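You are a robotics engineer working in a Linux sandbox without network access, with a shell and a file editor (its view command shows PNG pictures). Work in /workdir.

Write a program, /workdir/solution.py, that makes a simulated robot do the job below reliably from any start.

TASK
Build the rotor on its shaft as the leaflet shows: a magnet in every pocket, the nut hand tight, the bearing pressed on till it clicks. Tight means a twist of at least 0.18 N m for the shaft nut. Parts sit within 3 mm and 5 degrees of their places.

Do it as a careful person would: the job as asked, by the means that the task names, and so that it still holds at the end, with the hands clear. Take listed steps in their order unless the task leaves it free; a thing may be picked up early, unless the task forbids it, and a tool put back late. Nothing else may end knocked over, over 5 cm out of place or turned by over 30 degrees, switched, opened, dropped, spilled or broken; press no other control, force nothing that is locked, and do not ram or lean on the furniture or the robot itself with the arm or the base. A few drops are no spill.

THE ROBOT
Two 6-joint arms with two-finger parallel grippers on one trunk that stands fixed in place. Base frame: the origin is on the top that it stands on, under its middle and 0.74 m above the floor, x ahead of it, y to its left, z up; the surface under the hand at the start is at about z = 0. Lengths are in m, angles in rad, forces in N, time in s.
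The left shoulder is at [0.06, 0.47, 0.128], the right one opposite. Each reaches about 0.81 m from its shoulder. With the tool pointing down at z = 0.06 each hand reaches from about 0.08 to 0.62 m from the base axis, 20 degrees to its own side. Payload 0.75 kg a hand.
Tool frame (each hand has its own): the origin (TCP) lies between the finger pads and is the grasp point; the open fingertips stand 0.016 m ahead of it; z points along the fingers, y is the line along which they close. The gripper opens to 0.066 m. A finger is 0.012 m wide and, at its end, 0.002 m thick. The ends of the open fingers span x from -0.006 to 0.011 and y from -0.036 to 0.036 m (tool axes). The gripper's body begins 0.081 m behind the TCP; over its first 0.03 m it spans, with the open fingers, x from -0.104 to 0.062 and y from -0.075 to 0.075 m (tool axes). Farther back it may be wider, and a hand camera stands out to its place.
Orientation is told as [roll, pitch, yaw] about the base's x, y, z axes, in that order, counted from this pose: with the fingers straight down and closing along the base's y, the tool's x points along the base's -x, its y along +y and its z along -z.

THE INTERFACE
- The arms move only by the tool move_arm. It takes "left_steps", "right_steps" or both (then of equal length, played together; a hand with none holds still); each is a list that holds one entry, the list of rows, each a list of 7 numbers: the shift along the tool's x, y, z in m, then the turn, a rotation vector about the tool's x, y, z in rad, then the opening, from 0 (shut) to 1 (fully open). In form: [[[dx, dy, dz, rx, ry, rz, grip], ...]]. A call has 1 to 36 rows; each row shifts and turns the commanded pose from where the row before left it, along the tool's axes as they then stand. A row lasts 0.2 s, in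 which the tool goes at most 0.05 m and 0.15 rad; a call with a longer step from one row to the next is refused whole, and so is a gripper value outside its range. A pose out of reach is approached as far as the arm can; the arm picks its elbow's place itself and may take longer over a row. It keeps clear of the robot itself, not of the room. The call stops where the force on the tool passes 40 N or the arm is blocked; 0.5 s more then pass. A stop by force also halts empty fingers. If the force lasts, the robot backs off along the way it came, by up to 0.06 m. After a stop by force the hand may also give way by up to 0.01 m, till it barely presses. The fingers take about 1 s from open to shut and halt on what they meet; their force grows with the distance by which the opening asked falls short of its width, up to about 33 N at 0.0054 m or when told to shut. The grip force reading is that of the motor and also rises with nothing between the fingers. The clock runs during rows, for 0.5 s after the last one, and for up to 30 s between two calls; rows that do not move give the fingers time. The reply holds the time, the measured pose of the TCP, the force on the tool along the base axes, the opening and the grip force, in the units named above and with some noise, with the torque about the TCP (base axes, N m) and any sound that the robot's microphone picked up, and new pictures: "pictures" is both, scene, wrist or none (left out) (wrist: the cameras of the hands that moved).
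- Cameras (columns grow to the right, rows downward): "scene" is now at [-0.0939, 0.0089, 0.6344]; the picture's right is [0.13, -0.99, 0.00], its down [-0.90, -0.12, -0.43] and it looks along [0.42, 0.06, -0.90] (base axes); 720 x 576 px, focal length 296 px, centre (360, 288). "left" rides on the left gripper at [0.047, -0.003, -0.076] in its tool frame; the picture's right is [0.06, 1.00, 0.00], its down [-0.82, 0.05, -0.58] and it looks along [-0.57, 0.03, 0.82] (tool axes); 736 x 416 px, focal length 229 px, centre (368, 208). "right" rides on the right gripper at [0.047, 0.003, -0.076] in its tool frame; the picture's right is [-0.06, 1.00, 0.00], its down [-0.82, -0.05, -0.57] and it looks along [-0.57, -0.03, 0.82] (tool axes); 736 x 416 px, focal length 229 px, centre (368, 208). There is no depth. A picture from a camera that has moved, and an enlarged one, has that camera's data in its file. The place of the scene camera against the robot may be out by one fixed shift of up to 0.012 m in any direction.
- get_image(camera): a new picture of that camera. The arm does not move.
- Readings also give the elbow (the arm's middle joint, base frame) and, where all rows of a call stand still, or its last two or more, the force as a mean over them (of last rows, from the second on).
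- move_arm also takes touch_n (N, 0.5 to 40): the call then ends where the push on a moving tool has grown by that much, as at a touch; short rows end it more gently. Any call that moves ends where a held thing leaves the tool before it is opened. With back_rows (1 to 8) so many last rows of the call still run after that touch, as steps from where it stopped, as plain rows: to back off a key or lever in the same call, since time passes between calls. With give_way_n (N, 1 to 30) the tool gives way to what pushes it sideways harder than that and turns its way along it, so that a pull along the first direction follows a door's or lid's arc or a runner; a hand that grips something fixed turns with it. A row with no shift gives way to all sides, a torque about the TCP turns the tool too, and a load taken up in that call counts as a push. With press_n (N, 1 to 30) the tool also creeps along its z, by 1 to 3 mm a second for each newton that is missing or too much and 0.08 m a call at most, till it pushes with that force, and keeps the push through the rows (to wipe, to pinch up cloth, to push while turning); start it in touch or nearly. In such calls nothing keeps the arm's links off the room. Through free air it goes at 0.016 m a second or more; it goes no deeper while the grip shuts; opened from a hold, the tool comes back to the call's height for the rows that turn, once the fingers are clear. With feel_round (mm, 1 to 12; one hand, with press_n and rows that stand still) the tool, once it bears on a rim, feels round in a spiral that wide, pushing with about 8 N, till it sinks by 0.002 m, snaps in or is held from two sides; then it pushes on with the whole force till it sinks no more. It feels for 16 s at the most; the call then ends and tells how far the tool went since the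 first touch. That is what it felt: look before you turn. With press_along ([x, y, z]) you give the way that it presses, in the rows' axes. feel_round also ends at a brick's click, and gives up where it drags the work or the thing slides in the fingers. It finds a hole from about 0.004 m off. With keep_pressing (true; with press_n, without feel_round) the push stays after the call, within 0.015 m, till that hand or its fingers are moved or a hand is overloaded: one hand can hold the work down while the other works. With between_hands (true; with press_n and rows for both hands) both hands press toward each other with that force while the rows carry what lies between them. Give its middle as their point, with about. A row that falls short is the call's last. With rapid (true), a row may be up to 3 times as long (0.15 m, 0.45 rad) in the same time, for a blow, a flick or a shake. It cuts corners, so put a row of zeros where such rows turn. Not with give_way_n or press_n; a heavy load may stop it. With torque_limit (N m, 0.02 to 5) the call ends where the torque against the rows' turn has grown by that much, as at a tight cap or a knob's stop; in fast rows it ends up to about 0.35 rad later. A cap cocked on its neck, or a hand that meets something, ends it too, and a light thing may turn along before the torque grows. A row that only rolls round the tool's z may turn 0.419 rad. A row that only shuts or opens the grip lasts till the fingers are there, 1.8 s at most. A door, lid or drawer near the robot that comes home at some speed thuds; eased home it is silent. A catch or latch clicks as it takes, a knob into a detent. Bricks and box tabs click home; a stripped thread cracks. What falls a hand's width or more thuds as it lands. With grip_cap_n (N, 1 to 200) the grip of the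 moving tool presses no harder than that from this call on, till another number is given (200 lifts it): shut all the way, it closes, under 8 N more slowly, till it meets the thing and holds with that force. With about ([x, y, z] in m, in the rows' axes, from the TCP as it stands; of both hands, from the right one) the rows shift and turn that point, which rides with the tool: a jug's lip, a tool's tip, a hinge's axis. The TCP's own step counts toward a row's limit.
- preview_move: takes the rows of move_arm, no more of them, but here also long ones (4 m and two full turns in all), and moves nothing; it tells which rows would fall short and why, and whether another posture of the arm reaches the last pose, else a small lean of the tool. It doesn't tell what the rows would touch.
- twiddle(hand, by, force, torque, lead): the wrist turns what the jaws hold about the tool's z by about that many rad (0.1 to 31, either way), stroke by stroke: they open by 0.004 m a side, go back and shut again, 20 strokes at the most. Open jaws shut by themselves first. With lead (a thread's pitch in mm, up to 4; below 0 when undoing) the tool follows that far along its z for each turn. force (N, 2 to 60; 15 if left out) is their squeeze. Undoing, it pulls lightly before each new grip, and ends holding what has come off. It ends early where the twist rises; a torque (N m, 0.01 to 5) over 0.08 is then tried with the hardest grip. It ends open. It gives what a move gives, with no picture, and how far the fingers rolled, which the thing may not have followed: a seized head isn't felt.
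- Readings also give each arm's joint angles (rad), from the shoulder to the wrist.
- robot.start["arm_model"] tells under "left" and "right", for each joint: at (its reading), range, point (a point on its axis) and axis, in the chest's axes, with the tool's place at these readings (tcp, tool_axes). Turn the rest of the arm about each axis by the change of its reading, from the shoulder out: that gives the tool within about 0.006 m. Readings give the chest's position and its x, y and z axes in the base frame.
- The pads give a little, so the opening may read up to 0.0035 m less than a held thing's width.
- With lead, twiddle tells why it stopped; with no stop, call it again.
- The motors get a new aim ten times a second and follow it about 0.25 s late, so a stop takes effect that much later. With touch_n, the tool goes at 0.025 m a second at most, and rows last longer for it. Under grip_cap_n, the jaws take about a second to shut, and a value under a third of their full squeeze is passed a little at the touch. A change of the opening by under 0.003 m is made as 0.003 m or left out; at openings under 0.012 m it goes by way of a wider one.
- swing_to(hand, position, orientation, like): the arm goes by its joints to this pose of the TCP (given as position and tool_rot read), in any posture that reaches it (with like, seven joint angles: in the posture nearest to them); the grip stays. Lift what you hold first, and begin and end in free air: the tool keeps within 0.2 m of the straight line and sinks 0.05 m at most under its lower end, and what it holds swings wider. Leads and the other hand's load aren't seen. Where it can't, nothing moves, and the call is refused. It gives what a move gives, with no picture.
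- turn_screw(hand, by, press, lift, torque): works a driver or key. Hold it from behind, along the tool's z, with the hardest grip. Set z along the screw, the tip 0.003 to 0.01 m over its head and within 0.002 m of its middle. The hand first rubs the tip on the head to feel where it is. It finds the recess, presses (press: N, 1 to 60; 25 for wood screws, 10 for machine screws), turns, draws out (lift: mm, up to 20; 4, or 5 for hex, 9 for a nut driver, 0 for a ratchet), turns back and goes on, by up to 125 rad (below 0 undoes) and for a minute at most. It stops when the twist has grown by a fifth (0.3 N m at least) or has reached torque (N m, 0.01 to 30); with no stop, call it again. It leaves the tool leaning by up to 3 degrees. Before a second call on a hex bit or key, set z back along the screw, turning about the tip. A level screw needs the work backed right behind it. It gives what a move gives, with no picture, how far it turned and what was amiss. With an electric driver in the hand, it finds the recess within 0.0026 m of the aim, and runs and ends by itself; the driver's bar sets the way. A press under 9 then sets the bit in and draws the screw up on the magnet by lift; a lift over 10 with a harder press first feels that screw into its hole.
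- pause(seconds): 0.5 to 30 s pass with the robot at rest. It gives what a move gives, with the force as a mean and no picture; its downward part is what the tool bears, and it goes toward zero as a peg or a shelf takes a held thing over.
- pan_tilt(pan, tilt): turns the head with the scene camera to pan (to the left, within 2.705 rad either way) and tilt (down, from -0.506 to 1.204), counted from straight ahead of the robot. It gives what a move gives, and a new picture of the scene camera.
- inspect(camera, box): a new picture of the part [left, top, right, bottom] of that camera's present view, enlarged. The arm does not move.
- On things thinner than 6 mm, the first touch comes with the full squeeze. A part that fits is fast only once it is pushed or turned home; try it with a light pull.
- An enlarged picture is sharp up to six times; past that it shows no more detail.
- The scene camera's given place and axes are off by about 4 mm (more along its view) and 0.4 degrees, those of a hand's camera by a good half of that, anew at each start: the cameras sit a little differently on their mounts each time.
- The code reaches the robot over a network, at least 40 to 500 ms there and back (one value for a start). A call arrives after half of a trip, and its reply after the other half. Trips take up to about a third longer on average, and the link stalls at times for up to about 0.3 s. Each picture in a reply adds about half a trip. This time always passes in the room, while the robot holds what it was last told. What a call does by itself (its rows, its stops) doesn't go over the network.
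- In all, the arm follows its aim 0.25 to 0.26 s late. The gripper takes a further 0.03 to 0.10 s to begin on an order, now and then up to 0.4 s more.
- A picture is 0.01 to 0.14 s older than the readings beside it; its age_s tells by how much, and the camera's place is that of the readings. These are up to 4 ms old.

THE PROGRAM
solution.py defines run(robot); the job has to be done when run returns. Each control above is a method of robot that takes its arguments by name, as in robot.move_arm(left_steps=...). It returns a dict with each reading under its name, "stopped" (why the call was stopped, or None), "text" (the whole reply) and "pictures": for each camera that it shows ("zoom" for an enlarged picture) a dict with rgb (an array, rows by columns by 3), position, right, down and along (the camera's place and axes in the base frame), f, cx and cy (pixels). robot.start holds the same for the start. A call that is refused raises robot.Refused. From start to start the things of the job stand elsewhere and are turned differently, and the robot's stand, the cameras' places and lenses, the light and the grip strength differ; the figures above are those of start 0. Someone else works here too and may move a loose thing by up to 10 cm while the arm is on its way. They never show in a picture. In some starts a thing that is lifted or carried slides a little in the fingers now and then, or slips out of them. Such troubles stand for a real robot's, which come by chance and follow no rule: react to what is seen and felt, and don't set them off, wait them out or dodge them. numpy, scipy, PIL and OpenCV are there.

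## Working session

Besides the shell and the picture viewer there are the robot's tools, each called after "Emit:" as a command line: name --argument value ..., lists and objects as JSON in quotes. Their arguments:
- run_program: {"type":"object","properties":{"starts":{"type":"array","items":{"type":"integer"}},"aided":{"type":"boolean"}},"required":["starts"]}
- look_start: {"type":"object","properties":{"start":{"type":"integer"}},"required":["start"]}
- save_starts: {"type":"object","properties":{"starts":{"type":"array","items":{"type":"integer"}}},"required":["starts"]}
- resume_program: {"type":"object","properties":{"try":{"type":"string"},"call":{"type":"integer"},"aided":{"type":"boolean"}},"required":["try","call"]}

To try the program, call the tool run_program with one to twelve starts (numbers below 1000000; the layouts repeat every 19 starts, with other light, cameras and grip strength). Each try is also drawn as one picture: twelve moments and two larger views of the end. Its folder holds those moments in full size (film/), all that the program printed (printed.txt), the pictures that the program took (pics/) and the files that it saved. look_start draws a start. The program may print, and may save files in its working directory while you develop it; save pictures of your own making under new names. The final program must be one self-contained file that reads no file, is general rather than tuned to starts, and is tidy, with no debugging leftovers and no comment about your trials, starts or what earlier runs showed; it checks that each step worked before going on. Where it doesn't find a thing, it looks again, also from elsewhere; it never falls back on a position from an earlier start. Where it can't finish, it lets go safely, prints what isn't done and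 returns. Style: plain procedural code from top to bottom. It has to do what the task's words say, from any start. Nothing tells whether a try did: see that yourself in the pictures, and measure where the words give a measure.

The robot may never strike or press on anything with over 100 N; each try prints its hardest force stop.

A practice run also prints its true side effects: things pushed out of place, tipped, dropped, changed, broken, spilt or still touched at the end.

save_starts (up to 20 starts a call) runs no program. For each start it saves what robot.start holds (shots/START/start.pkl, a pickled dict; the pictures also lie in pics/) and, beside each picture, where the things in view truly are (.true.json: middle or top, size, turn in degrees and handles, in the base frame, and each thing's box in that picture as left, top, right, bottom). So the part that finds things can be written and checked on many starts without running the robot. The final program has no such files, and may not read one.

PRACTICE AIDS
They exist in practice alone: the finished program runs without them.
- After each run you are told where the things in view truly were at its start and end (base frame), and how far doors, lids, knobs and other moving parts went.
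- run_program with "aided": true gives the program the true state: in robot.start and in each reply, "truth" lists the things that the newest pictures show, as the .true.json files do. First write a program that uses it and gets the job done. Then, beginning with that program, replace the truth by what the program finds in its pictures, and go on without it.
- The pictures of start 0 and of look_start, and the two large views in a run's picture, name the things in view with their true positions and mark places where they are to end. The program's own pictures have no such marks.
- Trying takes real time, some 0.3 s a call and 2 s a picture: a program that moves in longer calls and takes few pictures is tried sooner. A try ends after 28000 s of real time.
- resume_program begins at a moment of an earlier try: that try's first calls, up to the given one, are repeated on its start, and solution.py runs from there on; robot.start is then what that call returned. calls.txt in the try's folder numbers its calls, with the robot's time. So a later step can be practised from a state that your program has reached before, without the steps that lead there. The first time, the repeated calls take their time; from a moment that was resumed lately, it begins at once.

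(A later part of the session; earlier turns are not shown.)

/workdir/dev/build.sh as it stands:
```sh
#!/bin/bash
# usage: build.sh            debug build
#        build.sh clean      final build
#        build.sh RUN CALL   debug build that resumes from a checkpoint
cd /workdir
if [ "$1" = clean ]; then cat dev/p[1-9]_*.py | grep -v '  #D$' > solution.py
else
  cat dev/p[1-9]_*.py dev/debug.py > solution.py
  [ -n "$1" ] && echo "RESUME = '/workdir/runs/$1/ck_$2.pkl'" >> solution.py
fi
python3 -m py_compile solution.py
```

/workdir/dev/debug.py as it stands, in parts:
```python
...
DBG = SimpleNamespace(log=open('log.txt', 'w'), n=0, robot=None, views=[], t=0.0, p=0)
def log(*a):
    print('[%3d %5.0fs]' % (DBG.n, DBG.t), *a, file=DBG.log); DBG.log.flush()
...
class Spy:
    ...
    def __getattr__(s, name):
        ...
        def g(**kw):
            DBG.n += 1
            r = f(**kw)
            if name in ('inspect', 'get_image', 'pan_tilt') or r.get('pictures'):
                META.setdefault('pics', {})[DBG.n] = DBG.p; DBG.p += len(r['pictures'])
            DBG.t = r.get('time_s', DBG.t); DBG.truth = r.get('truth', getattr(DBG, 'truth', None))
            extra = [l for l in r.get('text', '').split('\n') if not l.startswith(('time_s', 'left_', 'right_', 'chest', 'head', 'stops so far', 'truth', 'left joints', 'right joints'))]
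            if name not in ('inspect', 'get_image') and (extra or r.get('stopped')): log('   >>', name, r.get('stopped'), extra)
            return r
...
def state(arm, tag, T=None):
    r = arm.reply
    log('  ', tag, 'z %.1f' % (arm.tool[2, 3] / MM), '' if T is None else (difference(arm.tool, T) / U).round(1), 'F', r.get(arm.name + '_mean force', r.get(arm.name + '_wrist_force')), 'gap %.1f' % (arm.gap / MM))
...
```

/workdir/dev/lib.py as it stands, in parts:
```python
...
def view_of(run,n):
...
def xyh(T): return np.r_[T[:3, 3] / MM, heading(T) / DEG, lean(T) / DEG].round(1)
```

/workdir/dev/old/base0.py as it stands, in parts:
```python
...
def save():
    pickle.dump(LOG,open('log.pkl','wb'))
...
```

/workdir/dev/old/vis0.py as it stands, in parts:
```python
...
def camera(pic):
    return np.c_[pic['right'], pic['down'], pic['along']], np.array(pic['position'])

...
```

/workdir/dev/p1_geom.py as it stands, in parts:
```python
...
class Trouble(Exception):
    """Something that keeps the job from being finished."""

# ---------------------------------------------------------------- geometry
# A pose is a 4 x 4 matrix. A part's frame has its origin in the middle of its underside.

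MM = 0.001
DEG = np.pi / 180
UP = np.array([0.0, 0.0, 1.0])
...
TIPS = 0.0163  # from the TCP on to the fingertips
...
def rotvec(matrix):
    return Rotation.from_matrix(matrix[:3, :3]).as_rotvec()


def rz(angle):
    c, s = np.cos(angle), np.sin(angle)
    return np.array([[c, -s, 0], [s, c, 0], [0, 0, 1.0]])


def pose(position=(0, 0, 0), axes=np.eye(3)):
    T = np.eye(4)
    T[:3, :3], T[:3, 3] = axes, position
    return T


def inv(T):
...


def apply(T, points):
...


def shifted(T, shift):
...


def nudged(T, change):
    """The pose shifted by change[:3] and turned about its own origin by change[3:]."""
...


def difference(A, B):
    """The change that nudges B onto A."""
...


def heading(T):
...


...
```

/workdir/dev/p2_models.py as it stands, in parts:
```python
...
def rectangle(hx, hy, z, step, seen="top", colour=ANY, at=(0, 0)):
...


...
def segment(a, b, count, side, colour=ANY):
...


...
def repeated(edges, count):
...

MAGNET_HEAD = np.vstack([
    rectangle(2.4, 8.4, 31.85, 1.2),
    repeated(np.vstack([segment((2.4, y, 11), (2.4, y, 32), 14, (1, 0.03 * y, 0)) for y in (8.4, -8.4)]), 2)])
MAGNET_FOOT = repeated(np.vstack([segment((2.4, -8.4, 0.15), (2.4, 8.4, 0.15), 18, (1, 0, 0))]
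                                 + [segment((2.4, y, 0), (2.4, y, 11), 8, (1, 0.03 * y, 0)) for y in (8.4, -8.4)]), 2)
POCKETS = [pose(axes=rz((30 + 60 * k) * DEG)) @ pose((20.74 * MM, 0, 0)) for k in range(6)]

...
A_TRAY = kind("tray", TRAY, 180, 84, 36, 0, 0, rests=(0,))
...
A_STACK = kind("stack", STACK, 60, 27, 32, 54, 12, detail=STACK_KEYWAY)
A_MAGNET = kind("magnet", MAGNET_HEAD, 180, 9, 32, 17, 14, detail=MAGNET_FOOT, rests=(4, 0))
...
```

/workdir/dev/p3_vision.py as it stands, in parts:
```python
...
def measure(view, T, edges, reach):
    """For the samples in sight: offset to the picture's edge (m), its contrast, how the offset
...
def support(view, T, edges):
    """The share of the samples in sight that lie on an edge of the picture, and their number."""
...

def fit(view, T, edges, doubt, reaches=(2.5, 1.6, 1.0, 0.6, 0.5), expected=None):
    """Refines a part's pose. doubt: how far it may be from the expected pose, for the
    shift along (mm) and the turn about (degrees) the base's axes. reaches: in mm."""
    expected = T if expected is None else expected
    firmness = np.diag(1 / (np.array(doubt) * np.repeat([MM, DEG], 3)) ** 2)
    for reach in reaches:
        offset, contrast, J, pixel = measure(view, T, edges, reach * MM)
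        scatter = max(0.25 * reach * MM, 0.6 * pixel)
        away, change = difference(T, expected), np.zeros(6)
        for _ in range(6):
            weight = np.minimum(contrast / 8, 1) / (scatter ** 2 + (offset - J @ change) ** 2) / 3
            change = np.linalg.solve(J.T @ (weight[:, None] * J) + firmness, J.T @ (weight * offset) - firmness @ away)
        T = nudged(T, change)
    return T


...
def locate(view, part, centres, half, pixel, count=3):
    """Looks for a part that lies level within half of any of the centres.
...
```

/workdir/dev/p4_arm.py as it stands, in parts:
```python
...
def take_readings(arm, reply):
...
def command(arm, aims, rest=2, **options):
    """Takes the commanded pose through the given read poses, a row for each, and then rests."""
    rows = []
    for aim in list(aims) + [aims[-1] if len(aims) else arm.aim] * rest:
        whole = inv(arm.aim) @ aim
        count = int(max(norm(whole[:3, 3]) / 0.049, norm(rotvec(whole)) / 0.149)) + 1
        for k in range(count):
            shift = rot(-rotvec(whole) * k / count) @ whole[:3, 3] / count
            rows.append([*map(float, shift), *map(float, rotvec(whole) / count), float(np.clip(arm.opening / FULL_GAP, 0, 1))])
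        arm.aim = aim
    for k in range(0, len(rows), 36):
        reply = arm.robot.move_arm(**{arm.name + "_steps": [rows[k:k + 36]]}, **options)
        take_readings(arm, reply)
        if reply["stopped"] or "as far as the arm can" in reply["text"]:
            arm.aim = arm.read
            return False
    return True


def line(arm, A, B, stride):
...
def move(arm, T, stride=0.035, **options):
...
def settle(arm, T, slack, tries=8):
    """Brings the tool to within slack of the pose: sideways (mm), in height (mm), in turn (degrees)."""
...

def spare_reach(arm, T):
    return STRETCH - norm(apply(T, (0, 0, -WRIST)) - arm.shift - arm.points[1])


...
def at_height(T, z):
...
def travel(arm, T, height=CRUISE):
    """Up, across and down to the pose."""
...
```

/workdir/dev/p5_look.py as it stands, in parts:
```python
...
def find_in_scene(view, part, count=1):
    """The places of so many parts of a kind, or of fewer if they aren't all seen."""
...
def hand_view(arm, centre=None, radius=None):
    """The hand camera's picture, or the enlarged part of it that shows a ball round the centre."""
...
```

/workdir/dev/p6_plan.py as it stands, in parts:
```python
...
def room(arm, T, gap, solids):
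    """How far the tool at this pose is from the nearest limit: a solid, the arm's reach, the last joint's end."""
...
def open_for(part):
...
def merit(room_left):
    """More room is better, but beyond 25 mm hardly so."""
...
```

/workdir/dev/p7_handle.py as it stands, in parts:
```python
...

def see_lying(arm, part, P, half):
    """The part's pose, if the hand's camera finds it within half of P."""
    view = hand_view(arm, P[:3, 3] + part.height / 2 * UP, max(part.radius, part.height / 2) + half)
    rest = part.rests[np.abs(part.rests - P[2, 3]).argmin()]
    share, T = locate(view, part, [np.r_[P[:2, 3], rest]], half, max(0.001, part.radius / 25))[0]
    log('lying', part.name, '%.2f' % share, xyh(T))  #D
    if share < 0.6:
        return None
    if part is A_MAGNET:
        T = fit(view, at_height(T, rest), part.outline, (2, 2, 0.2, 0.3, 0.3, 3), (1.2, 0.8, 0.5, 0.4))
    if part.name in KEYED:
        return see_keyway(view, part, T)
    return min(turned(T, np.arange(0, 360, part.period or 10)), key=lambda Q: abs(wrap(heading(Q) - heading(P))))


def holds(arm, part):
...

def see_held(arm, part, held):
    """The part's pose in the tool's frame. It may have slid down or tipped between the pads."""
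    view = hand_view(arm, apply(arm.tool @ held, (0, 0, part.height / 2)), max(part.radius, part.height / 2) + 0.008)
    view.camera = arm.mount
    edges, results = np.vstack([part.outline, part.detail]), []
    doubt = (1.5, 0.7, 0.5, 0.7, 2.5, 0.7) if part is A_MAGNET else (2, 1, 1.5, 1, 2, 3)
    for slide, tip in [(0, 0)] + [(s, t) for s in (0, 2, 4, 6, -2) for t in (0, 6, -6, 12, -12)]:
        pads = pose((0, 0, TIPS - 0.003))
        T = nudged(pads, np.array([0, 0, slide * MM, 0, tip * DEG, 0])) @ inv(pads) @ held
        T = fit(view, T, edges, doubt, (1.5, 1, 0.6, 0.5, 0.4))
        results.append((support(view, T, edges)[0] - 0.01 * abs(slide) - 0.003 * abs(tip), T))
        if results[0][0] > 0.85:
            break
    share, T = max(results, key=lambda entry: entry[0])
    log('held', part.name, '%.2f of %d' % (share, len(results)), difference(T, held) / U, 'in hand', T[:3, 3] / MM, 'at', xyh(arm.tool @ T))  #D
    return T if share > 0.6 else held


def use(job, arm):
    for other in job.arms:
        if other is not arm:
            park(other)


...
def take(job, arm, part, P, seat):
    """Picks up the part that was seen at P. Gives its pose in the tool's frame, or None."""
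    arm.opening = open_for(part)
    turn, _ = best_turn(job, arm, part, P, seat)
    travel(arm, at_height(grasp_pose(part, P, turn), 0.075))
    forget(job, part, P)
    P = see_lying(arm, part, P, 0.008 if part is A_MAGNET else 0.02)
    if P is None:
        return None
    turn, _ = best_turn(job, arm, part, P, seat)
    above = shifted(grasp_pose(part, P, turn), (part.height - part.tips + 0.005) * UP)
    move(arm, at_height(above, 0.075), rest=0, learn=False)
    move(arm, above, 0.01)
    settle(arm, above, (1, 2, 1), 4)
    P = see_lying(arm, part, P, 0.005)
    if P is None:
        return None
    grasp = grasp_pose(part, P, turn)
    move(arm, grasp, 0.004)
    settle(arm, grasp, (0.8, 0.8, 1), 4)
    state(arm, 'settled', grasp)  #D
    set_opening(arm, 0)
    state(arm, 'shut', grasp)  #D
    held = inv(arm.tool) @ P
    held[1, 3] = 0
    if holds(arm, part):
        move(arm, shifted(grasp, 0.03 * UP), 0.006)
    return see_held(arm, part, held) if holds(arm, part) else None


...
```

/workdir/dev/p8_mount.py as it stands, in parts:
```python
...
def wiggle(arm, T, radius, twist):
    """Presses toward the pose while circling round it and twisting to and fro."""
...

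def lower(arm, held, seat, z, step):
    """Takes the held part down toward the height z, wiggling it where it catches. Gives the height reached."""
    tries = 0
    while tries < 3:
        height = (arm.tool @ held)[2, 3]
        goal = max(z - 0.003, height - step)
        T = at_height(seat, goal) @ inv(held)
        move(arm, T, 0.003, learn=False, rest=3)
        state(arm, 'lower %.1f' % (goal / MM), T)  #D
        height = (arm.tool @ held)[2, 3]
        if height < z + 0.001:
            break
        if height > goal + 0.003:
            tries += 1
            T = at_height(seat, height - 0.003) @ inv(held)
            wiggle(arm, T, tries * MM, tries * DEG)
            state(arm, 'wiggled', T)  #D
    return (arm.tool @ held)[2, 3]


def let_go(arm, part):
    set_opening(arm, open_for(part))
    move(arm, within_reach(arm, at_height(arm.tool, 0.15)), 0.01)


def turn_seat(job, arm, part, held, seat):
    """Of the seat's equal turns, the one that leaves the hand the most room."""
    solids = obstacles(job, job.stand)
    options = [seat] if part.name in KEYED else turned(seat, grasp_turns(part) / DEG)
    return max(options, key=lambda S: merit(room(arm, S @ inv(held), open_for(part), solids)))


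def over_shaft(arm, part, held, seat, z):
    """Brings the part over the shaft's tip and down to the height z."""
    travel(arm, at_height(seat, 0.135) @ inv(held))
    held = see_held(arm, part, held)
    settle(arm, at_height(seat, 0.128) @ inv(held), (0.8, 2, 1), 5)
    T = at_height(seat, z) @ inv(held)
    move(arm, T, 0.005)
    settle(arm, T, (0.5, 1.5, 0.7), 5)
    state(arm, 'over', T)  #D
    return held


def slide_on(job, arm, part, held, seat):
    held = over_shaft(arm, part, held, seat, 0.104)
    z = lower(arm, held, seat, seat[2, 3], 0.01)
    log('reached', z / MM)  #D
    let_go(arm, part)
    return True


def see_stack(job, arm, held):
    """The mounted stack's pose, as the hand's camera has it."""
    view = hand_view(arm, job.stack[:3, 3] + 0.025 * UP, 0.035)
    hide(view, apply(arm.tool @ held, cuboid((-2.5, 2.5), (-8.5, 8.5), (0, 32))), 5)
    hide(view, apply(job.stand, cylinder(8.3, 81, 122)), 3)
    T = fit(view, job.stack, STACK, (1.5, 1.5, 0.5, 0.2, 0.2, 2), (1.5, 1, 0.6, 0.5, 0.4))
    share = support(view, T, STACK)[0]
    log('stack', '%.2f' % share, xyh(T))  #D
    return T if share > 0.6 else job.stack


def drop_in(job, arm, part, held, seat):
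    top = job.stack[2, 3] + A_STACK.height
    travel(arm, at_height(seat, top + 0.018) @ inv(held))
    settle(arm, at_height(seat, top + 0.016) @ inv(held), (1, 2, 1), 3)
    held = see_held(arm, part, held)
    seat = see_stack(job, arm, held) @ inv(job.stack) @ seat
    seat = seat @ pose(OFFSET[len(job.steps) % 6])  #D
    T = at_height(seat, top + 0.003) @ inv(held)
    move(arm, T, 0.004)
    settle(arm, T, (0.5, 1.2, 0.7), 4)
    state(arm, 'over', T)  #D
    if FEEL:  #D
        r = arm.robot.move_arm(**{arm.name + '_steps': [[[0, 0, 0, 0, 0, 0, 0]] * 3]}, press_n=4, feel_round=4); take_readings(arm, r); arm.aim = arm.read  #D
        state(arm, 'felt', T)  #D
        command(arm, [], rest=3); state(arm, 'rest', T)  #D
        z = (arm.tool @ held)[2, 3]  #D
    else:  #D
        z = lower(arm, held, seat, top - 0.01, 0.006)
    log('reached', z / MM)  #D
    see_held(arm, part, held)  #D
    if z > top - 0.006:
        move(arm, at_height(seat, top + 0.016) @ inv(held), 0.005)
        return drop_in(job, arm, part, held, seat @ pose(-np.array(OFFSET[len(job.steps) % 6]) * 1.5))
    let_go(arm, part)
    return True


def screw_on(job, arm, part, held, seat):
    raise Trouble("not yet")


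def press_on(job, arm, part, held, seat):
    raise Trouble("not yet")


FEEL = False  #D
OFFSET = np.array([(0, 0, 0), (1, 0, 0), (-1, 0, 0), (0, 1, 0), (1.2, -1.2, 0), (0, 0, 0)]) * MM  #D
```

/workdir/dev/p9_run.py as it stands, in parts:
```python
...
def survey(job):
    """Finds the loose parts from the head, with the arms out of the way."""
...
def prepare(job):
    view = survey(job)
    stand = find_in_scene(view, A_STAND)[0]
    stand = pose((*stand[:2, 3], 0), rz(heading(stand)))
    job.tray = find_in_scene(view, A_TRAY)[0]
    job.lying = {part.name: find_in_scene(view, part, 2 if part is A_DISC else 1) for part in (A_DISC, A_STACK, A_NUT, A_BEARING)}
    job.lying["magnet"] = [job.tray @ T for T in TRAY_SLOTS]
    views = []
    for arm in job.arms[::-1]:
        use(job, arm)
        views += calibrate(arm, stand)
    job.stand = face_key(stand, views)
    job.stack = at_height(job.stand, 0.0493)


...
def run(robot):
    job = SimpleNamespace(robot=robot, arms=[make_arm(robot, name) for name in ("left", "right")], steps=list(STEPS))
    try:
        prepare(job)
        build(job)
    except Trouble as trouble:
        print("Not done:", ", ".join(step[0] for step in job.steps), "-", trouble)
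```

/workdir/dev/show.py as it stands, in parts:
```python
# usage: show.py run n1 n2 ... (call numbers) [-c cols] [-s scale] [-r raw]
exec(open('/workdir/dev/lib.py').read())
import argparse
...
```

View /workdir/tmp/m.png

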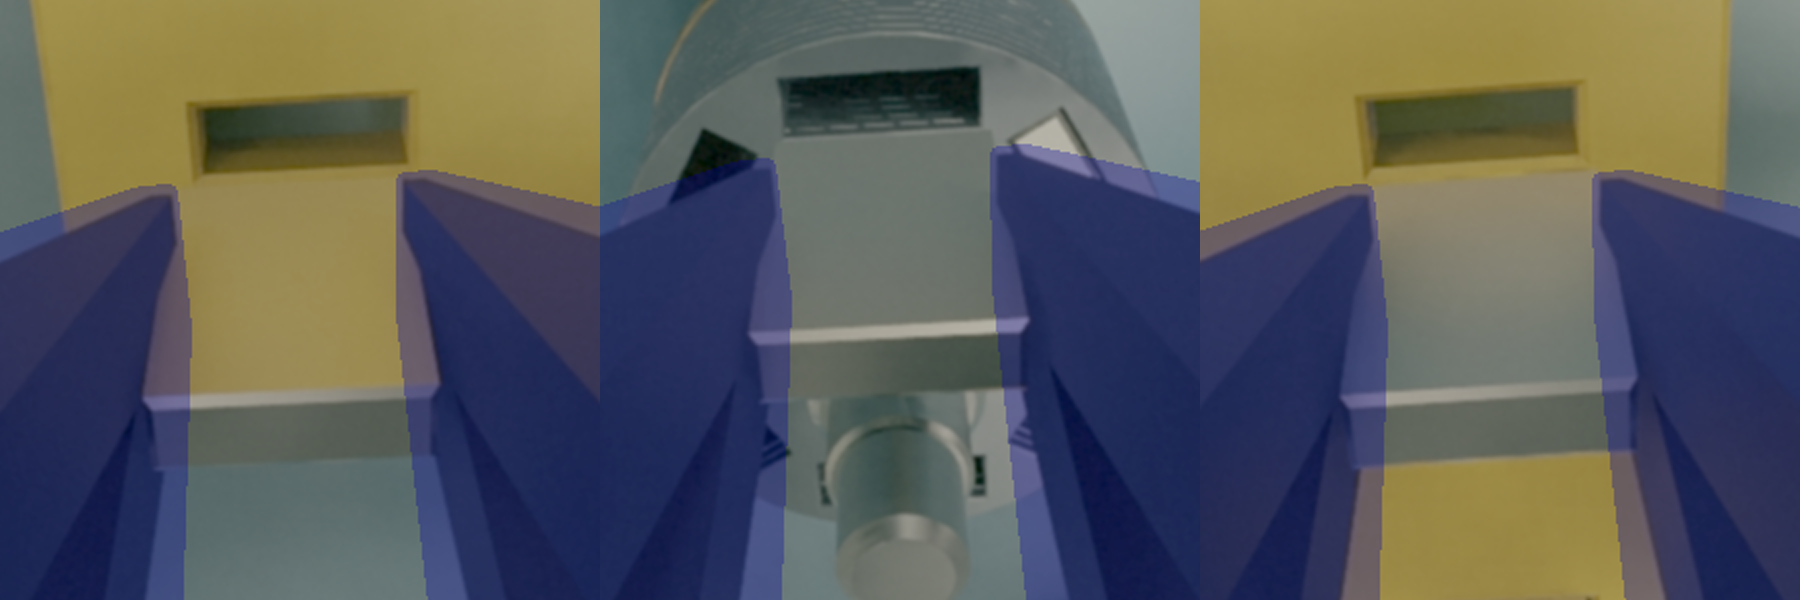

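```bash
cd /workdir; cat > tmp/t8.py <<'E'
exec(open('/workdir/dev/lib.py').read())
def model(w):
    H=np.vstack([rectangle(2.5,w,31.5,1.0),repeated(np.vstack([segment((2,-8,32),(2,8,32),14,(1,0,0))]+[segment((2.1,y,13),(2.1,y,31.5),10,(1,0,0)) for y in (w,-w)]),2)])
    F=repeated(segment((2.5,-8,0.5),(2.5,8,0.5),18,(1,0,0)),2)
    return H,F
for w in (8.5,8.3):
  H,F=model(w); E=np.vstack([H,F]); print(w)
  for n in (108,112,140,145,171,178,201,206,225,249,253,277,282,299):
    v,m=view_of('012_start3',n); v.hidden[:]=0; T=m['items'][0][1]
    s=1 if T[0,0]>0 else -1
    best=[]
    for x in np.arange(1.5,5.6,1):
      for z in (25,27,29,31,33):
        T0=pose((x*MM,0,z*MM),np.diag([s,-s,-1.]))
        T=fit(v,T0,E,(3,1,4,1,1,1),(1,0.6,0.5,0.4,0.3))
        o,c,_,_=measure(v,T,E,0.4*MM)
        best.append((np.mean(np.minimum(c/8,1)*np.exp(-(o/(0.2*MM))**2)),T))
    q,T=max(best,key=lambda e:e[0])
    R=rotvec(T[:3,:3]@np.diag([s,-s,-1.]))/DEG
    print(n,T[:3,3]/MM,R,'%.2f'%q,'%.2f %d'%support(v,T,E))
  for n in (100,104,128,134,161,166,193,196,240,243):
    v,m=view_of('012_start3',n); T=m['items'][0][1]
    T=fit(v,T,H,(3,3,4,0.3,0.3,3),(1,0.6,0.5,0.4,0.3)); print(n,xyh(T)[:4],'%.2f'%support(v,T,H)[0],end=';')
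  print()
E
python3 tmp/t8.py
```

```text
8.5
108 [ 2.64  0.11 28.12] [ 0.12  0.23 -0.44] 0.84 0.88 96
112 [ 3.52 -0.12 25.8 ] [ 0.19 -0.59 -0.39] 0.80 0.91 96
140 [ 3.46  0.03 26.59] [-0.27  1.4   0.35] 0.85 0.92 96
145 [ 2.3  -0.03 32.03] [ 0.31  0.7  -0.06] 0.79 0.92 96
171 [ 4.17 -0.11 26.61] [ 0.1   2.17 -0.55] 0.91 0.91 96
178 [ 2.93 -0.01 26.11] [-0.09 -0.52 -0.73] 0.85 0.89 96
201 [ 3.52 -0.15 26.52] [ 0.24  1.4  -0.9 ] 0.92 0.95 96
206 [ 4.39 -0.05 28.09] [-0.05  2.88 -0.42] 0.83 0.89 96
225 [ 2.81 -0.1  27.21] [ 0.16 -0.63 -0.18] 0.79 0.92 96
249 [ 1.49 -0.09 28.37] [-0.48  0.38 -0.03] 0.80 0.89 96
253 [ 3.55  0.02 26.76] [-0.16  2.3  -0.46] 0.81 0.91 96
277 [ 4.7  -0.07 26.58] [0.09 1.79 0.08] 0.90 0.90 96
282 [ 3.77  0.01 25.88] [-0.12 -0.5  -0.11] 0.80 0.92 96
299 [ 3.77  0.   25.94] [-0.08 -0.42 -0.18] 0.84 0.90 96
100 [ 175.9 -238.5    5.4   -0.1] 1.00;104 [ 175.9 -238.6    5.1   -0.2] 1.00;128 [ 232.  -238.8    5.1   -0.1] 0.99;134 [ 231.7 -238.8    5.7   -0.1] 0.81;161 [ 176.1 -138.6    5.3   -0.1] 1.00;166 [ 176.2 -138.5    5.1   -0.1] 1.00;193 [ 233.4 -138.1    4.7   -0.2] 0.88;196 [ 233.6 -138.5    4.5   -0. ] 0.99;240 [ 232.  -188.8    5.3   -0.1] 1.00;243 [ 231.9 -188.8    5.8   -0.1] 0.82;
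8.3
108 [ 5.7  -0.09 25.05] [ 0.16  2.47 -0.42] 0.86 0.89 96
112 [ 4.    0.03 24.61] [-0.02 -1.02 -0.48] 0.78 0.91 96
140 [ 3.43  0.2  26.66] [-0.19  1.43  0.36] 0.81 0.88 96
145 [ 2.79  0.11 30.77] [ 0.13  0.27 -0.15] 0.80 0.89 96
171 [ 4.15  0.02 26.67] [ 0.29  2.19 -0.45] 0.88 0.91 96
178 [ 3.44  0.09 24.84] [-0.18 -0.95 -0.67] 0.81 0.90 96
201 [ 3.58 -0.02 26.37] [ 0.35  1.35 -0.85] 0.88 0.92 96
206 [ 4.53 -0.06 27.75] [ 0.29  2.76 -0.29] 0.82 0.92 96
225 [ 3.28 -0.01 26.06] [ 0.05 -1.06 -0.28] 0.80 0.92 96
249 [ 1.27  0.32 28.9 ] [-0.75  0.58 -0.19] 0.78 0.84 96
253 [ 3.78 -0.07 26.22] [ 0.3   2.09 -0.23] 0.77 0.97 96
277 [ 4.72  0.07 26.52] [0.23 1.77 0.14] 0.86 0.89 96
282 [ 6.04 -0.01 24.92] [ 0.    2.48 -0.45] 0.74 0.91 96
299 [ 3.59  0.24 26.38] [-0.06 -0.27 -0.19] 0.80 0.86 96
100 [ 175.  -238.4    8.    -0.2] 0.95;104 [ 175.  -238.6    7.2   -0.1] 1.00;128 [ 231.2 -238.7    7.5   -0.1] 0.97;134 [ 230.7 -238.8    6.9   -0.1] 1.00;161 [ 175.2 -138.6    8.    -0. ] 0.94;166 [ 175.2 -138.4    7.3   -0. ] 1.00;193 [ 234.3 -138.2    6.9   -0. ] 0.88;196 [ 234.5 -138.5    6.2   -0. ] 0.96;240 [ 231.2 -188.8    7.5   -0.1] 1.00;243 [ 230.9 -188.8    6.9   -0.3] 0.88;
```

```bash
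cd /workdir; python3 - <<'E'
p='dev/p2_models.py'; s=open(p).read()
old=s[s.index("MAGNET_HEAD = np.vstack(["):s.index("POCKETS = [pose(axes")]
new='''MAGNET_HEAD = np.vstack([
    rectangle(2.5, 8.5, 31.5, 1), repeated(segment((2, -8, 32), (2, 8, 32), 14, (1, 0, 0)), 2),
    *(repeated(segment((2.1, y, 13), (2.1, y, 31.5), 10, (1, 0, 0)), 2) for y in (8.5, -8.5))])
MAGNET_FOOT = repeated(segment((2.5, -8, 0.5), (2.5, 8, 0.5), 14, (1, 0, 0)), 2)
'''
s=s.replace(old,new); open(p,'w').write(s)

p='dev/p3_vision.py'; s=open(p).read()
s=s.replace('''def fit(view, T''','''def closeness(view, T, edges):
    """Like the support, but finer: 1 where all samples lie exactly on clear edges."""
    offset, contrast, _, _ = measure(view, T, edges, 0.5 * MM)
    return np.sum(np.minimum(contrast / 8, 1) * np.exp(-(offset / (0.3 * MM)) ** 2)) / max(len(offset), 1)


def fit(view, T''')
open(p,'w').write(s)

p='dev/p7_handle.py'; s=open(p).read()
old=s[s.index("def see_held"):s.index("def use(")]
new='''def see_held(arm, part, held, just_taken=False):
    """The part's pose in the tool's frame. Just taken, it is at the height at which it lay;
    later it may have slid down or tipped between the pads."""
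    view = hand_view(arm, apply(arm.tool @ held, (0, 0, part.height / 2)), max(part.radius, part.height / 2) + 0.008)
    view.camera, view.hidden[:] = arm.mount, 0
    edges = part.outline if just_taken else np.vstack([part.outline, part.detail])
    if just_taken:
        doubt, changes = (2, 0.5, 0.3, 0.4, 0.4, 3), [(x, 0, 0) for x in (0, 0.7, -0.7, 1.5, -1.5)]
    else:
        doubt, changes = (0.4, 0.5, 1.5, 0.5, 0.5, 1.5), [(0, z, tip) for z in (0, 1.5, 3, 4.5, 6, 8, -1.5, -3) for tip in (0, 4, -4, 8, -8)]
    pads, results = pose((0, 0, TIPS - 0.004)), []
    for x, z, tip in changes:
        T = nudged(pads, np.array([x * MM, 0, z * MM, 0, tip * DEG, 0])) @ inv(pads) @ held
        T = fit(view, T, edges, doubt, (1, 0.6, 0.5, 0.4))
        results.append((closeness(view, T, edges) - 0.02 * abs(x) - 0.01 * abs(z) - 0.02 * abs(tip), T))
    share, T = max(results, key=lambda entry: entry[0])
    log('held', part.name, '%.2f %.2f' % (share, support(view, T, edges)[0]), (difference(T, held) / U).round(1), 'in hand', T[:3, 3] / MM, 'at', xyh(arm.tool @ T))  #D
    return T if share > 0.3 else held


'''
s=s.replace(old,new)
s=s.replace('''    if holds(arm, part):
        move(arm, shifted(grasp, 0.03 * UP), 0.006)
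    return see_held(arm, part, held) if holds(arm, part) else None
''','''    if not holds(arm, part):
        return None
    held = see_held(arm, part, held, just_taken=True)
    move(arm, shifted(grasp, 0.025 * UP), 0.006, rest=1)
    return held
''')
open(p,'w').write(s)

p='dev/p4_arm.py'; s=open(p).read()
s=s.replace('''            arm.aim = arm.read
            return False
''','''            arm.aim = arm.read
            if "left the tool" in reply["text"]:
                raise Slipped
            return False
''')
open(p,'w').write(s)
p='dev/p1_geom.py'; s=open(p).read()
s=s.replace('''

# ---------------------------------------------------------------- geometry''','''

class Slipped(Exception):
    """The part has left the fingers."""


# ---------------------------------------------------------------- geometry''')
open(p,'w').write(s)

p='dev/p8_mount.py'; s=open(p).read()
s=s.replace("FEEL = False","FEEL = True")
s=s.replace('''    return max(options, key=lambda S: merit(room(arm, S @ inv(held), open_for(part), solids)))''','''
    def worth(S):
        tool = S @ inv(held)
        camera_outside = (S[:3, 3] - job.stand[:3, 3])[:2] @ tool[:2, 0] > 0.01
        return merit(room(arm, tool, open_for(part), solids)) + 0.02 * camera_outside

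    return max(options, key=worth)''')
open(p,'w').write(s)
p='dev/p9_run.py'; s=open(p).read()
s=s.replace('''    job.tray = find_in_scene(view, A_TRAY)[0]
''','''    job.tray = find_in_scene(view, A_TRAY)[0]
    job.tray = pose((*job.tray[:2, 3], 0), rz(heading(job.tray)))
''')
s=s.replace('''    except Trouble as trouble:''','''    except Slipped:  #D
        log('SLIPPED', job.steps[0][0], [xyh(a.tool) for a in job.arms]); robot.pause(seconds=2); survey(job)  #D
    except Trouble as trouble:''')
open(p,'w').write(s)
p='dev/debug.py'; s=open(p).read()
s=s.replace("log('   >>', name, r.get('stopped'), extra)","log('   >>', name, extra or r.get('stopped'))")
open(p,'w').write(s)
E
dev/build.sh
cat > dev/lg.sh <<'E'
#!/bin/bash
# usage: lg.sh run from-pattern [lines] [width]
grep -v "locate\|calib\|\] scene\|keyway" /workdir/runs/$1/log.txt | sed -n "/$2/,\$p" | sed 's/  */ /g' | cut -c1-${4:-170} | head -${3:-60}
E
chmod +x dev/lg.sh
```

```text
(no output)
```

Emit:
run_program --starts '[0,7]' --aided true

```text
start 0: the program ran to its end; ended at 723 s after 376 calls; force stops 0; side effects: rotor nut is still touched; picture: runs/013_start0/film.png
truly, at the start (base frame, m): lamination stack middle [0.351, 0.041, 0.016], turned 68.0 degrees; brass end disc middle [0.215, 0.142, 0.017], turned -120.0 degrees; brass end disc middle [0.215, 0.238, 0.017], turned -40.0 degrees; magnet blank middle [0.222, -0.14, 0.02], turned -90.0 degrees; magnet blank middle [0.222, -0.19, 0.02], turned -90.0 degrees; magnet blank middle [0.222, -0.24, 0.02], turned -90.0 degrees; magnet blank middle [0.278, -0.14, 0.02], turned -90.0 degrees; magnet blank middle [0.278, -0.19, 0.02], turned -90.0 degrees; magnet blank middle [0.278, -0.24, 0.02], turned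 -90.0 degrees; shaft nut middle [0.348, -0.096, 0.005], turned 174.0 degrees; rotor bearing middle [0.109, -0.245, 0.005], turned -10.0 degrees; clipboard middle [0.515, 0.46, 0.009], turned -95.0 degrees; rotor leaflet middle [0.521, 0.073, 0.133], turned -95.0 degrees
truly, at the end (base frame, m): lamination stack middle [0.25, 0.0, 0.066], turned -89.0 degrees; brass end disc middle [0.25, 0.0, 0.085], turned -88.0 degrees; brass end disc middle [0.25, 0.0, 0.047], turned -89.0 degrees; shaft nut middle [0.346, -0.095, 0.027], turned 173.0 degrees; rotor bearing middle [0.109, -0.245, 0.005], turned -10.0 degrees; rotor leaflet middle [0.521, 0.073, 0.133], turned -95.0 degrees; clipboard middle [0.515, 0.46, 0.009], turned -95.0 degrees
Not done: nut, bearing - not yet

start 7: the program ran to its end; ended at 258 s after 129 calls; force stops 0; side effects: none; picture: runs/013_start7/film.png
truly, at the start (base frame, m): lamination stack middle [0.298, 0.124, 0.016], turned 42.0 degrees; brass end disc middle [0.164, 0.194, 0.017], turned -117.0 degrees; brass end disc middle [0.167, 0.287, 0.017], turned -42.0 degrees; magnet blank middle [0.172, -0.09, 0.02], turned -90.0 degrees; magnet blank middle [0.172, -0.14, 0.02], turned -90.0 degrees; magnet blank middle [0.172, -0.19, 0.02], turned -90.0 degrees; magnet blank middle [0.228, -0.09, 0.02], turned -90.0 degrees; magnet blank middle [0.228, -0.14, 0.02], turned -90.0 degrees; magnet blank middle [0.228, -0.19, 0.02], turned -90.0 degrees; shaft nut middle [0.302, -0.104, 0.005], turned -170.0 degrees; rotor bearing middle [0.089, -0.001, 0.005], turned 179.0 degrees; rotor leaflet middle [0.486, 0.044, 0.133], turned -91.0 degrees
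truly, at the end (base frame, m): lamination stack middle [0.2, 0.05, 0.066], turned -90.0 degrees; brass end disc middle [0.164, 0.194, 0.017], turned -117.0 degrees; brass end disc middle [0.2, 0.05, 0.047], turned -87.0 degrees; magnet blank middle [0.198, -0.041, 0.011], turned 90.0 degrees; magnet blank middle [0.172, -0.14, 0.02], turned -90.0 degrees; magnet blank middle [0.172, -0.19, 0.02], turned -90.0 degrees; magnet blank middle [0.228, -0.09, 0.02], turned -90.0 degrees; magnet blank middle [0.228, -0.14, 0.02], turned -90.0 degrees; magnet blank middle [0.228, -0.19, 0.02], turned -90.0 degrees; shaft nut middle [0.302, -0.104, 0.005], turned -170.0 degrees; rotor bearing middle [0.089, -0.001, 0.005], turned 179.0 degrees; clipboard middle [0.465, 0.51, 0.009], turned -95.0 degrees
```

```bash
cd /workdir; dev/lg.sh 013_start0 "magnet 1" 200 330 | grep -v "lying\|settled\|shut\|stack " | sed 's/.*>> move_arm//; s/ in hand.*//' | head -75; echo; dev/lg.sh 013_start7 "magnet 1" 30
```

```text
[110 211s] ===== magnet 1 checkpoint 110
[122 228s] held magnet 0.90 0.90 [ 0.4 -0.1 0. -0.1 0. 0.3]
[130 241s] held magnet 0.87 0.90 [-0.2 0. -0.2 0. -0.6 -0.3]
[136 250s] over z 116.7 [-0.4 -0. 2.5 -0.3 0.3 -0.3] F [-0.11, -0.75, -1.19] gap 15.8
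 ['the right tool went since the first touch: [-0.0099, 0.006, -0.0001]']
[137 263s] felt z 111.5 [-11.2 9.7 -2.6 1.5 -0.7 -0.5] F [0.28, -0.97, 4.79] gap 15.8
[138 264s] rest z 111.5 [-11.3 9.9 -2.6 1.5 -0.7 -0.5] F [0.15, -3.19, 8.48] gap 15.8
[138 264s] reached 81.5549745968232
[139 264s] held magnet 0.87 0.92 [0.2 0. 0.1 0.1 0.7 0.1]
[146 274s] held magnet 0.90 0.93 [ 0.3 0. -0.1 0.1 0.6 -0.1]
[152 283s] over z 113.2 [ 0.1 -0.5 -0.9 -0.1 0.2 0.3] F [2.04, 3.3, -2.89] gap 15.8
 ['the right tool went since the first touch: [0.0025, -0.0033, -0.0145]', 'stopped in row 3 (right hand): it sank and bears again, or is held from two sides; the commanded pose is now the measured one']
[153 295s] felt z 98.4 [ 0.6 -1.7 -15.7 1.7 -0. 1.5] F [0.51, 1.21, 4.42] gap 15.8
[154 296s] rest z 98.5 [ 0.7 -1.7 -15.6 1.7 -0. 1.5] F [0.17, 0.02, -0.59] gap 15.8
[154 296s] reached 68.66007027540566
[155 296s] held magnet 0.84 0.91 [-0.3 -0. 1.5 0. -0.3 0.2]
[157 301s] ===== magnet 2 checkpoint 157
[174 325s] held magnet 0.86 0.87 [ 0.3 -0.2 0.2 -0. 0. 0.2]
[181 338s] held magnet 0.80 0.83 [-0.5 -0. 0.5 -0.1 -0.3 -0.1]
[187 347s] over z 116.2 [-0.3 -0.6 0.4 -0.1 0.1 0.2] F [0.9, 1.88, 0.14] gap 15.8
 ['the right tool went since the first touch: [-0.0002, -0.0009, 0.0001]']
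[188 367s] felt z 97.9 [ -1.2 -0.4 -18. 1.3 -0.4 -0.9] F [0.93, -0.4, 4.88] gap 15.8
[189 368s] rest z 97.8 [ -1.1 -0.4 -18.1 1.3 -0.4 -0.9] F [0.12, 2.57, 7.2] gap 15.8
[189 368s] reached 66.13150339147198
[190 368s] held magnet 0.85 0.90 [-0.1 0. 0.2 -0. -0.1 0. ]
[192 373s] ===== magnet 3 checkpoint 192
[206 394s] held magnet 0.87 0.92 [ 0.1 0.1 -0. 0. -0.1 0. ]
[213 409s] held magnet 0.74 0.80 [ 0.4 -0. 0.1 0. 0.8 -0.3]
[219 418s] over z 116.8 [ 0.9 0.2 1.2 0.3 -0.1 0.1] F [0.96, 1.72, -0.04] gap 15.8
 ['the right tool went since the first touch: [0.0002, -0.001, -0.014]', 'stopped in row 3 (right hand): it sank and bears again, or is held from two sides; the commanded pose is now the measured one']
[220 425s] felt z 97.8 [ 1.4 -0.5 -17.8 0.7 -0.4 0.2] F [-0.01, -0.72, 3.52] gap 15.8
[221 426s] rest z 97.9 [ 1.4 -0.5 -17.8 0.8 -0.3 0.4] F [0.38, 0.03, 4.75] gap 15.8
[221 426s] reached 66.50926777075729
[222 426s] held magnet 0.81 0.83 [ 0.1 -0. -0. 0.1 0.2 -0. ]
[224 431s] ===== magnet 4 checkpoint 224
[241 455s] held magnet 0.80 0.81 [ 0.2 -0.1 0.2 -0.1 0.1 0.2]
[246 464s] held magnet 0.74 0.82 [ 0. 0.1 0.2 -0. 0.3 0.4]
[252 473s] over z 115.4 [-0.7 -0.9 0.2 -0.1 -0.1 -0. ] F [-0.27, -1.42, -1.34] gap 15.8
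 ['the right tool went since the first touch: [0.0001, -0.0011, -0.0141]', 'stopped in row 3 (right hand): it sank and bears again, or is held from two sides; the commanded pose is now the measured one']
[253 480s] felt z 97.8 [ 0.6 1.8 -17.5 0.9 -0.5 0.4] F [-0.03, -0.45, 4.3] gap 15.8
[254 481s] rest z 97.8 [ 0.6 1.8 -17.4 1. -0.4 0.4] F [0.7, 0.81, 4.88] gap 15.8
[254 481s] reached 66.9564929184659
[255 481s] held magnet 0.75 0.83 [ 0.1 0. 0.2 0. 0.3 -0.4]
[257 486s] ===== magnet 5 checkpoint 257
[269 504s] held magnet 0.80 0.83 [ 0.8 -0.1 0.1 -0. 0.1 -0.5]
[277 522s] held magnet 0.77 0.90 [ 0.5 -0. 0.3 0.1 1.3 0.3]
[283 531s] over z 119.3 [-0.6 -0.4 3.3 0.1 0. 0. ] F [-1.07, -2.37, -1.18] gap 15.8
 ['the right tool went since the first touch: [-0.0004, -0.0004, -0.0133]', 'stopped in row 3 (right hand): it sank and bears again, or is held from two sides; the commanded pose is now the measured one']
[284 537s] felt z 97.9 [ -0.2 1.4 -18.1 -0.3 0.2 0.2] F [-1.0, -3.08, 3.3] gap 15.8
[285 539s] rest z 98.0 [ -0.3 1.4 -18. -0.3 0.2 0.2] F [-0.76, -1.83, -1.4] gap 15.8
[285 539s] reached 66.30200404807148
[286 539s] held magnet 0.71 0.87 [-0. -0. -0.3 0. -0.3 0.2]
[288 544s] ===== magnet 6 checkpoint 288
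[302 565s] held magnet 0.84 0.88 [ 0.7 -0.1 0.2 0. 0. -0.3]
[307 574s] held magnet 0.79 0.86 [-0.5 -0. 0.5 0. -0.1 0.3]
[313 583s] over z 115.6 [-0.1 1.1 -0.1 0.3 -0.1 -0.3] F [1.12, 2.06, 0.49] gap 15.8
 ['the right tool went since the first touch: [-0.001, -0.0017, 0.0002]']
[314 603s] felt z 98.1 [ -2.1 0.6 -17.6 1.7 -0.7 0.4] F [0.07, -0.4, 4.8] gap 15.8
[315 604s] rest z 98.1 [ -2.1 0.6 -17.6 1.7 -0.7 0.4] F [-0.99, 0.5, 10.44] gap 15.8
[315 604s] reached 66.70163887239872
[316 604s] held magnet 0.80 0.85 [-0.1 -0. 0. 0. -0.2 -0.2]
[318 609s] ===== second disc checkpoint 318
[335 636s] held disc 0.73 0.80 [-0.8 0.2 -0.3 -0.1 0.2 -0. ]
[340 644s] held disc 0.79 0.90 [ 0.4 -0. -0.4 -0.1 -0. -0.4]
[348 658s] over z 121.3 [-0.2 -0.9 1.2 -0.2 0.1 -0.1] F [-0.02, -0.11, -0.76] gap 52.7
[349 660s] lower 95.2 z 114.6 [ 1.3 -1.7 3.3 -0.4 -0.2 -0. ] F [0.05, -0.2, 4.68] gap 52.7
[350 666s] wiggled z 111.1 [ 1.7 0.2 -0.5 0.2 0.2 0.1] F [-1.14, 2.08, -1.01] gap 52.7
[351 668s] lower 85.0 z 103.2 [ 1.7 0.1 2.1 0. -0.1 -0.2] F [-0.42, 2.1, 0.92] gap 52.7
[352 670s] lower 78.3 z 102.0 [ 1.7 0.1 7.5 -0.3 -0.2 -0.3] F [-2.95, 8.89, 14.45] gap 52.7
[353 676s] wiggled z 99.2 [1.1 0. 0.3 0.2 0. 0.2] F [-1.14, 2.28, 1.12] gap 52.7
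[354 678s] lower 78.3 z 98.7 [1.1 0. 4.3 0.2 0. 0.1] F [-1.0, 3.18, 6.99] gap 52.7
[355 685s] wiggled z 98.7 [1.2 0. 3. 0.2 0. 0.1] F [-1.36, 2.83, 3.02] gap 52.7
[355 685s] reached 82.62091561312604
[357 689s] ===== nut checkpoint 357
[375 720s] held nut 0.78 0.87 [-0.1 -0.1 -0.1 0.1 -0.2 0.1]

[101 214s] ===== magnet 1 checkpoint 101
[106 225s] lying magnet 1.00 [170.9 -82.3 4.9 -0.2 0.1]
[109 228s] lying magnet 1.00 [170.7 -82.7 4.5 -0. 0.1]
[114 237s] settled z 34.3 [ 0.6 1.4 -0.1 0.3 0. -0.1] F [-0.39, -0.65, -0.57] gap 29.1
[115 239s] shut z 34.6 [ 0.9 0.9 0.2 0.1 0. -0.1] F [-0.25, -2.16, -0.26] gap 15.8
[116 239s] held magnet 0.83 0.85 [ 0.1 -0.1 -0.1 0. -0. -0.3] in hand [ 4.42 -0.14 30.43] at [170.7 -81.9 4.2 0.2 0.2]
[119 246s] >> move_arm ['heard: thud', 'stopped in row 6 (right hand): the held thing left the tool; the commanded pose is now the measured one']
[119 246s] SLIPPED magnet 1 [array([ 268.8, 435.6, 222.9, -113.4, 178.3]), array([184.2, 50.5, 173.6, 57.6, 179.8])]
```

```bash
cd /workdir; ls runs/013_start7/*.jpg; python3 - <<'E'
from PIL import Image
import glob, numpy as np
f=sorted(glob.glob('/workdir/runs/013_start7/scene*.jpg'))
a,b=[np.array(Image.open(x)).astype(float) for x in (f[0],f[-1])]
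d=np.clip(np.abs(a-b)*3,0,255)
box=np.s_[640:1160,760:1560]
Image.fromarray(np.hstack([b[box],d[box]]).astype(np.uint8)).save('/workdir/tmp/m.png')
E
```

```text
runs/013_start7/scene_010.jpg
runs/013_start7/scene_129.jpg
```

View /workdir/tmp/m.png

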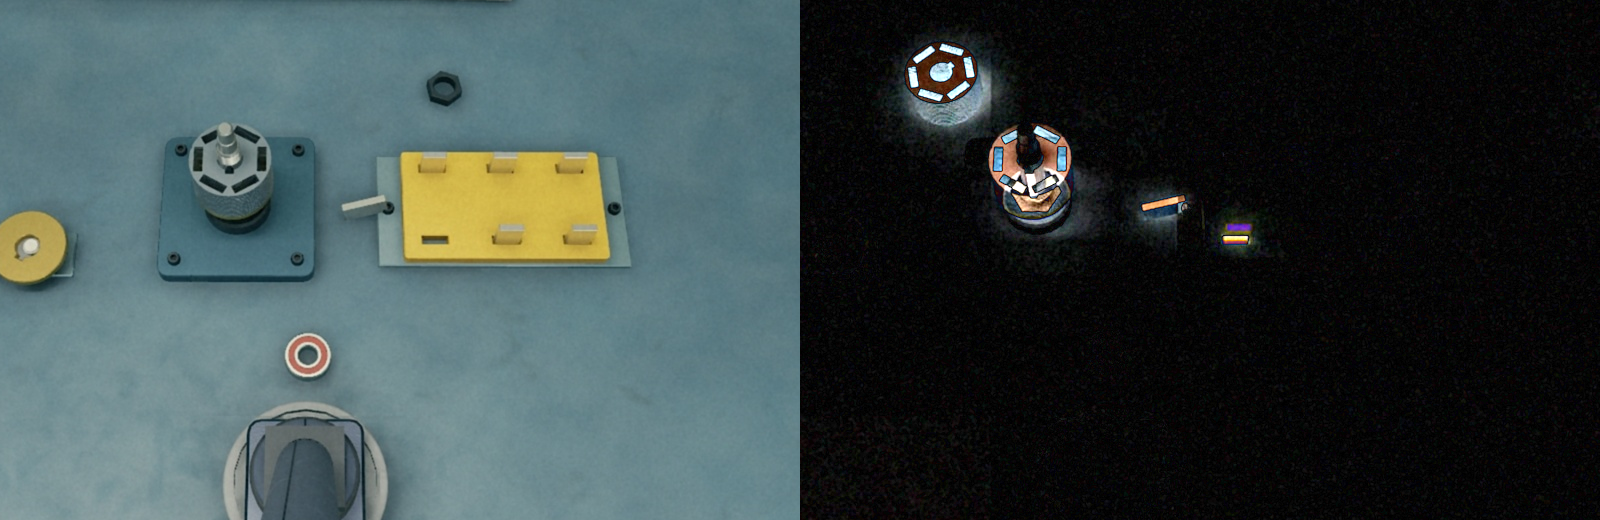

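```bash
cd /workdir; python3 - <<'E'
p='dev/p8_mount.py'; s=open(p).read()
a=s.index("def lower(arm"); b=s.index("def let_go")
s=s[:a]+'''def lower(arm, held, seat, z, step, wiggles):
    """Takes the held part down to the height z, wiggling it where it catches. Gives the height reached."""
    tries = 0
    while True:
        height = (arm.tool @ held)[2, 3]
        goal = max(z - 0.003, height - step)
        T = at_height(seat, goal) @ inv(held)
        move(arm, T, 0.003, learn=False, rest=3)
        state(arm, 'lower %.1f' % (goal / MM), T)  #D
        before, height = height, (arm.tool @ held)[2, 3]
        if height < z + 0.0012:
            return height
        if before - height < 0.4 * (before - goal):
            if tries == wiggles:
                return height
            tries += 1
            T = at_height(seat, height - 0.004) @ inv(held)
            wiggle(arm, T, (0.7 + 0.5 * tries) * MM, (0.5 + tries) * DEG)
            state(arm, 'wiggled', T)  #D


'''+s[b:]
a=s.index("def over_shaft"); b=s.index("def see_stack")
s=s[:a]+'''def over_shaft(arm, part, held, seat, z):
    """Brings the part over the shaft's tip and down to the height z."""
    travel(arm, at_height(seat, 0.14) @ inv(held))
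    held = see_held(arm, part, held)
    glide(arm, at_height(seat, 0.126) @ inv(held), 1)
    T = at_height(seat, z) @ inv(held)
    glide(arm, T, 0.6)
    state(arm, 'over', T)  #D
    return held


def slide_on(job, arm, part, held, seat):
    held = over_shaft(arm, part, held, seat, 0.101)
    z = lower(arm, held, seat, seat[2, 3], 0.007, 4)
    log('reached', z / MM)  #D
    let_go(arm, part)
    return True


'''+s[b:]
a=s.index("def drop_in")
s=s[:a]+'''def drop_in(job, arm, part, held, seat):
    top = job.stack[2, 3] + A_STACK.height
    travel(arm, at_height(seat, top + 0.02) @ inv(held))
    for attempt in range(8):
        held = see_held(arm, part, held)
        pocket = see_stack(job, arm, held) @ inv(job.stack) @ seat
        T = at_height(pocket, top + 0.002) @ inv(held)
        glide(arm, T, 0.5)
        state(arm, 'over', T)  #D
        z = lower(arm, held, pocket, top - 0.009, 0.005, 1)
        log('reached', z / MM)  #D
        if z < top - 0.006:
            let_go(arm, part)
            return True
        move(arm, at_height(seat, top + 0.02) @ inv(held), 0.005)
    raise Trouble("a magnet does not go into its pocket")


def screw_on(job, arm, part, held, seat):
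    held = over_shaft(arm, part, held, seat, 0.101)
    z = lower(arm, held, seat, 0.09, 0.005, 0)
    log('reached', z / MM)  #D
    for k in range(8):
        take_readings(arm, job.robot.twiddle(hand=arm.name, by=6.3, force=20, torque=0.35, lead=1.5))
        state(arm, 'twiddled', seat @ inv(held)); log(arm.joints)  #D
        view = hand_view(arm, seat[:3, 3], 0.03)  #D
        log(locate(view, part, [np.r_[seat[:2, 3], z] for z in (0.088, 0.092, 0.096)], 0.003, 0.001, 1)[0][0], [t['centre'] for t in DBG.truth if 'nut' in t['name']])  #D
        if arm.reply["stopped"]:
            break
    arm.aim, arm.opening = arm.read, arm.gap
    let_go(arm, part)
    return True


def press_on(job, arm, part, held, seat):
    held = over_shaft(arm, part, held, seat, 0.112)
    for z in (107, 103, 99, 95, 91, 87):
        T = at_height(seat, z * MM) @ inv(held)
        move(arm, T, 0.002, learn=False, rest=3)
        state(arm, 'press %d' % z, T)  #D
        if "click" in arm.reply["text"]:
            break
    see_held(arm, part, held)
    let_go(arm, part)
    return True


'''
open(p,'w').write(s)

p='dev/p4_arm.py'; s=open(p).read()
s=s.replace('''def spare_reach''','''def glide(arm, T, slack):
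    """Down to the pose in short steps. The joints keep their way, so each step corrects the one before."""
    rise = (arm.tool[:3, 3] - T[:3, 3]) @ -T[:3, 2]
    for left in np.linspace(rise, 0, max(1, round(rise / 0.0045)) + 1)[1:]:
        move(arm, shifted(T, -left * T[:3, 2]))
        state(arm, 'glide', shifted(T, -left * T[:3, 2]))  #D
    return settle(arm, T, (slack, 1.5, 0.8), 4)


def spare_reach''')
open(p,'w').write(s)

p='dev/p7_handle.py'; s=open(p).read()
s=s.replace('''    if part is A_MAGNET:
        T = fit(view, at_height(T, rest), part.outline, (2, 2, 0.2, 0.3, 0.3, 3), (1.2, 0.8, 0.5, 0.4))
''','''    T = fit(view, along_view(view, T, rest), part.outline, (2, 2, 0.05, 0.3, 0.3, 3), (1, 0.7, 0.5))
''')
s=s.replace('''def see_lying''','''def along_view(view, T, z):
    """The pose at the height z that lies in the same direction from the camera."""
    ray = T[:3, 3] - view.camera[:3, 3]
    return shifted(T, ray * (z - T[2, 3]) / ray[2])


def see_lying''')
s=s.replace('''    move(arm, grasp, 0.004)
    settle(arm, grasp, (0.8, 0.8, 1), 4)
''','''    glide(arm, grasp, 0.8)
''')
open(p,'w').write(s)
p='dev/p9_run.py'; s=open(p).read()
s=s.replace('0.0433','0.0437').replace('0.0493','0.0497').replace('0.0813','0.0817').replace('0.0873','0.0877')
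open(p,'w').write(s)
E
dev/build.sh 013_start0 357
```

```text
(no output)
```

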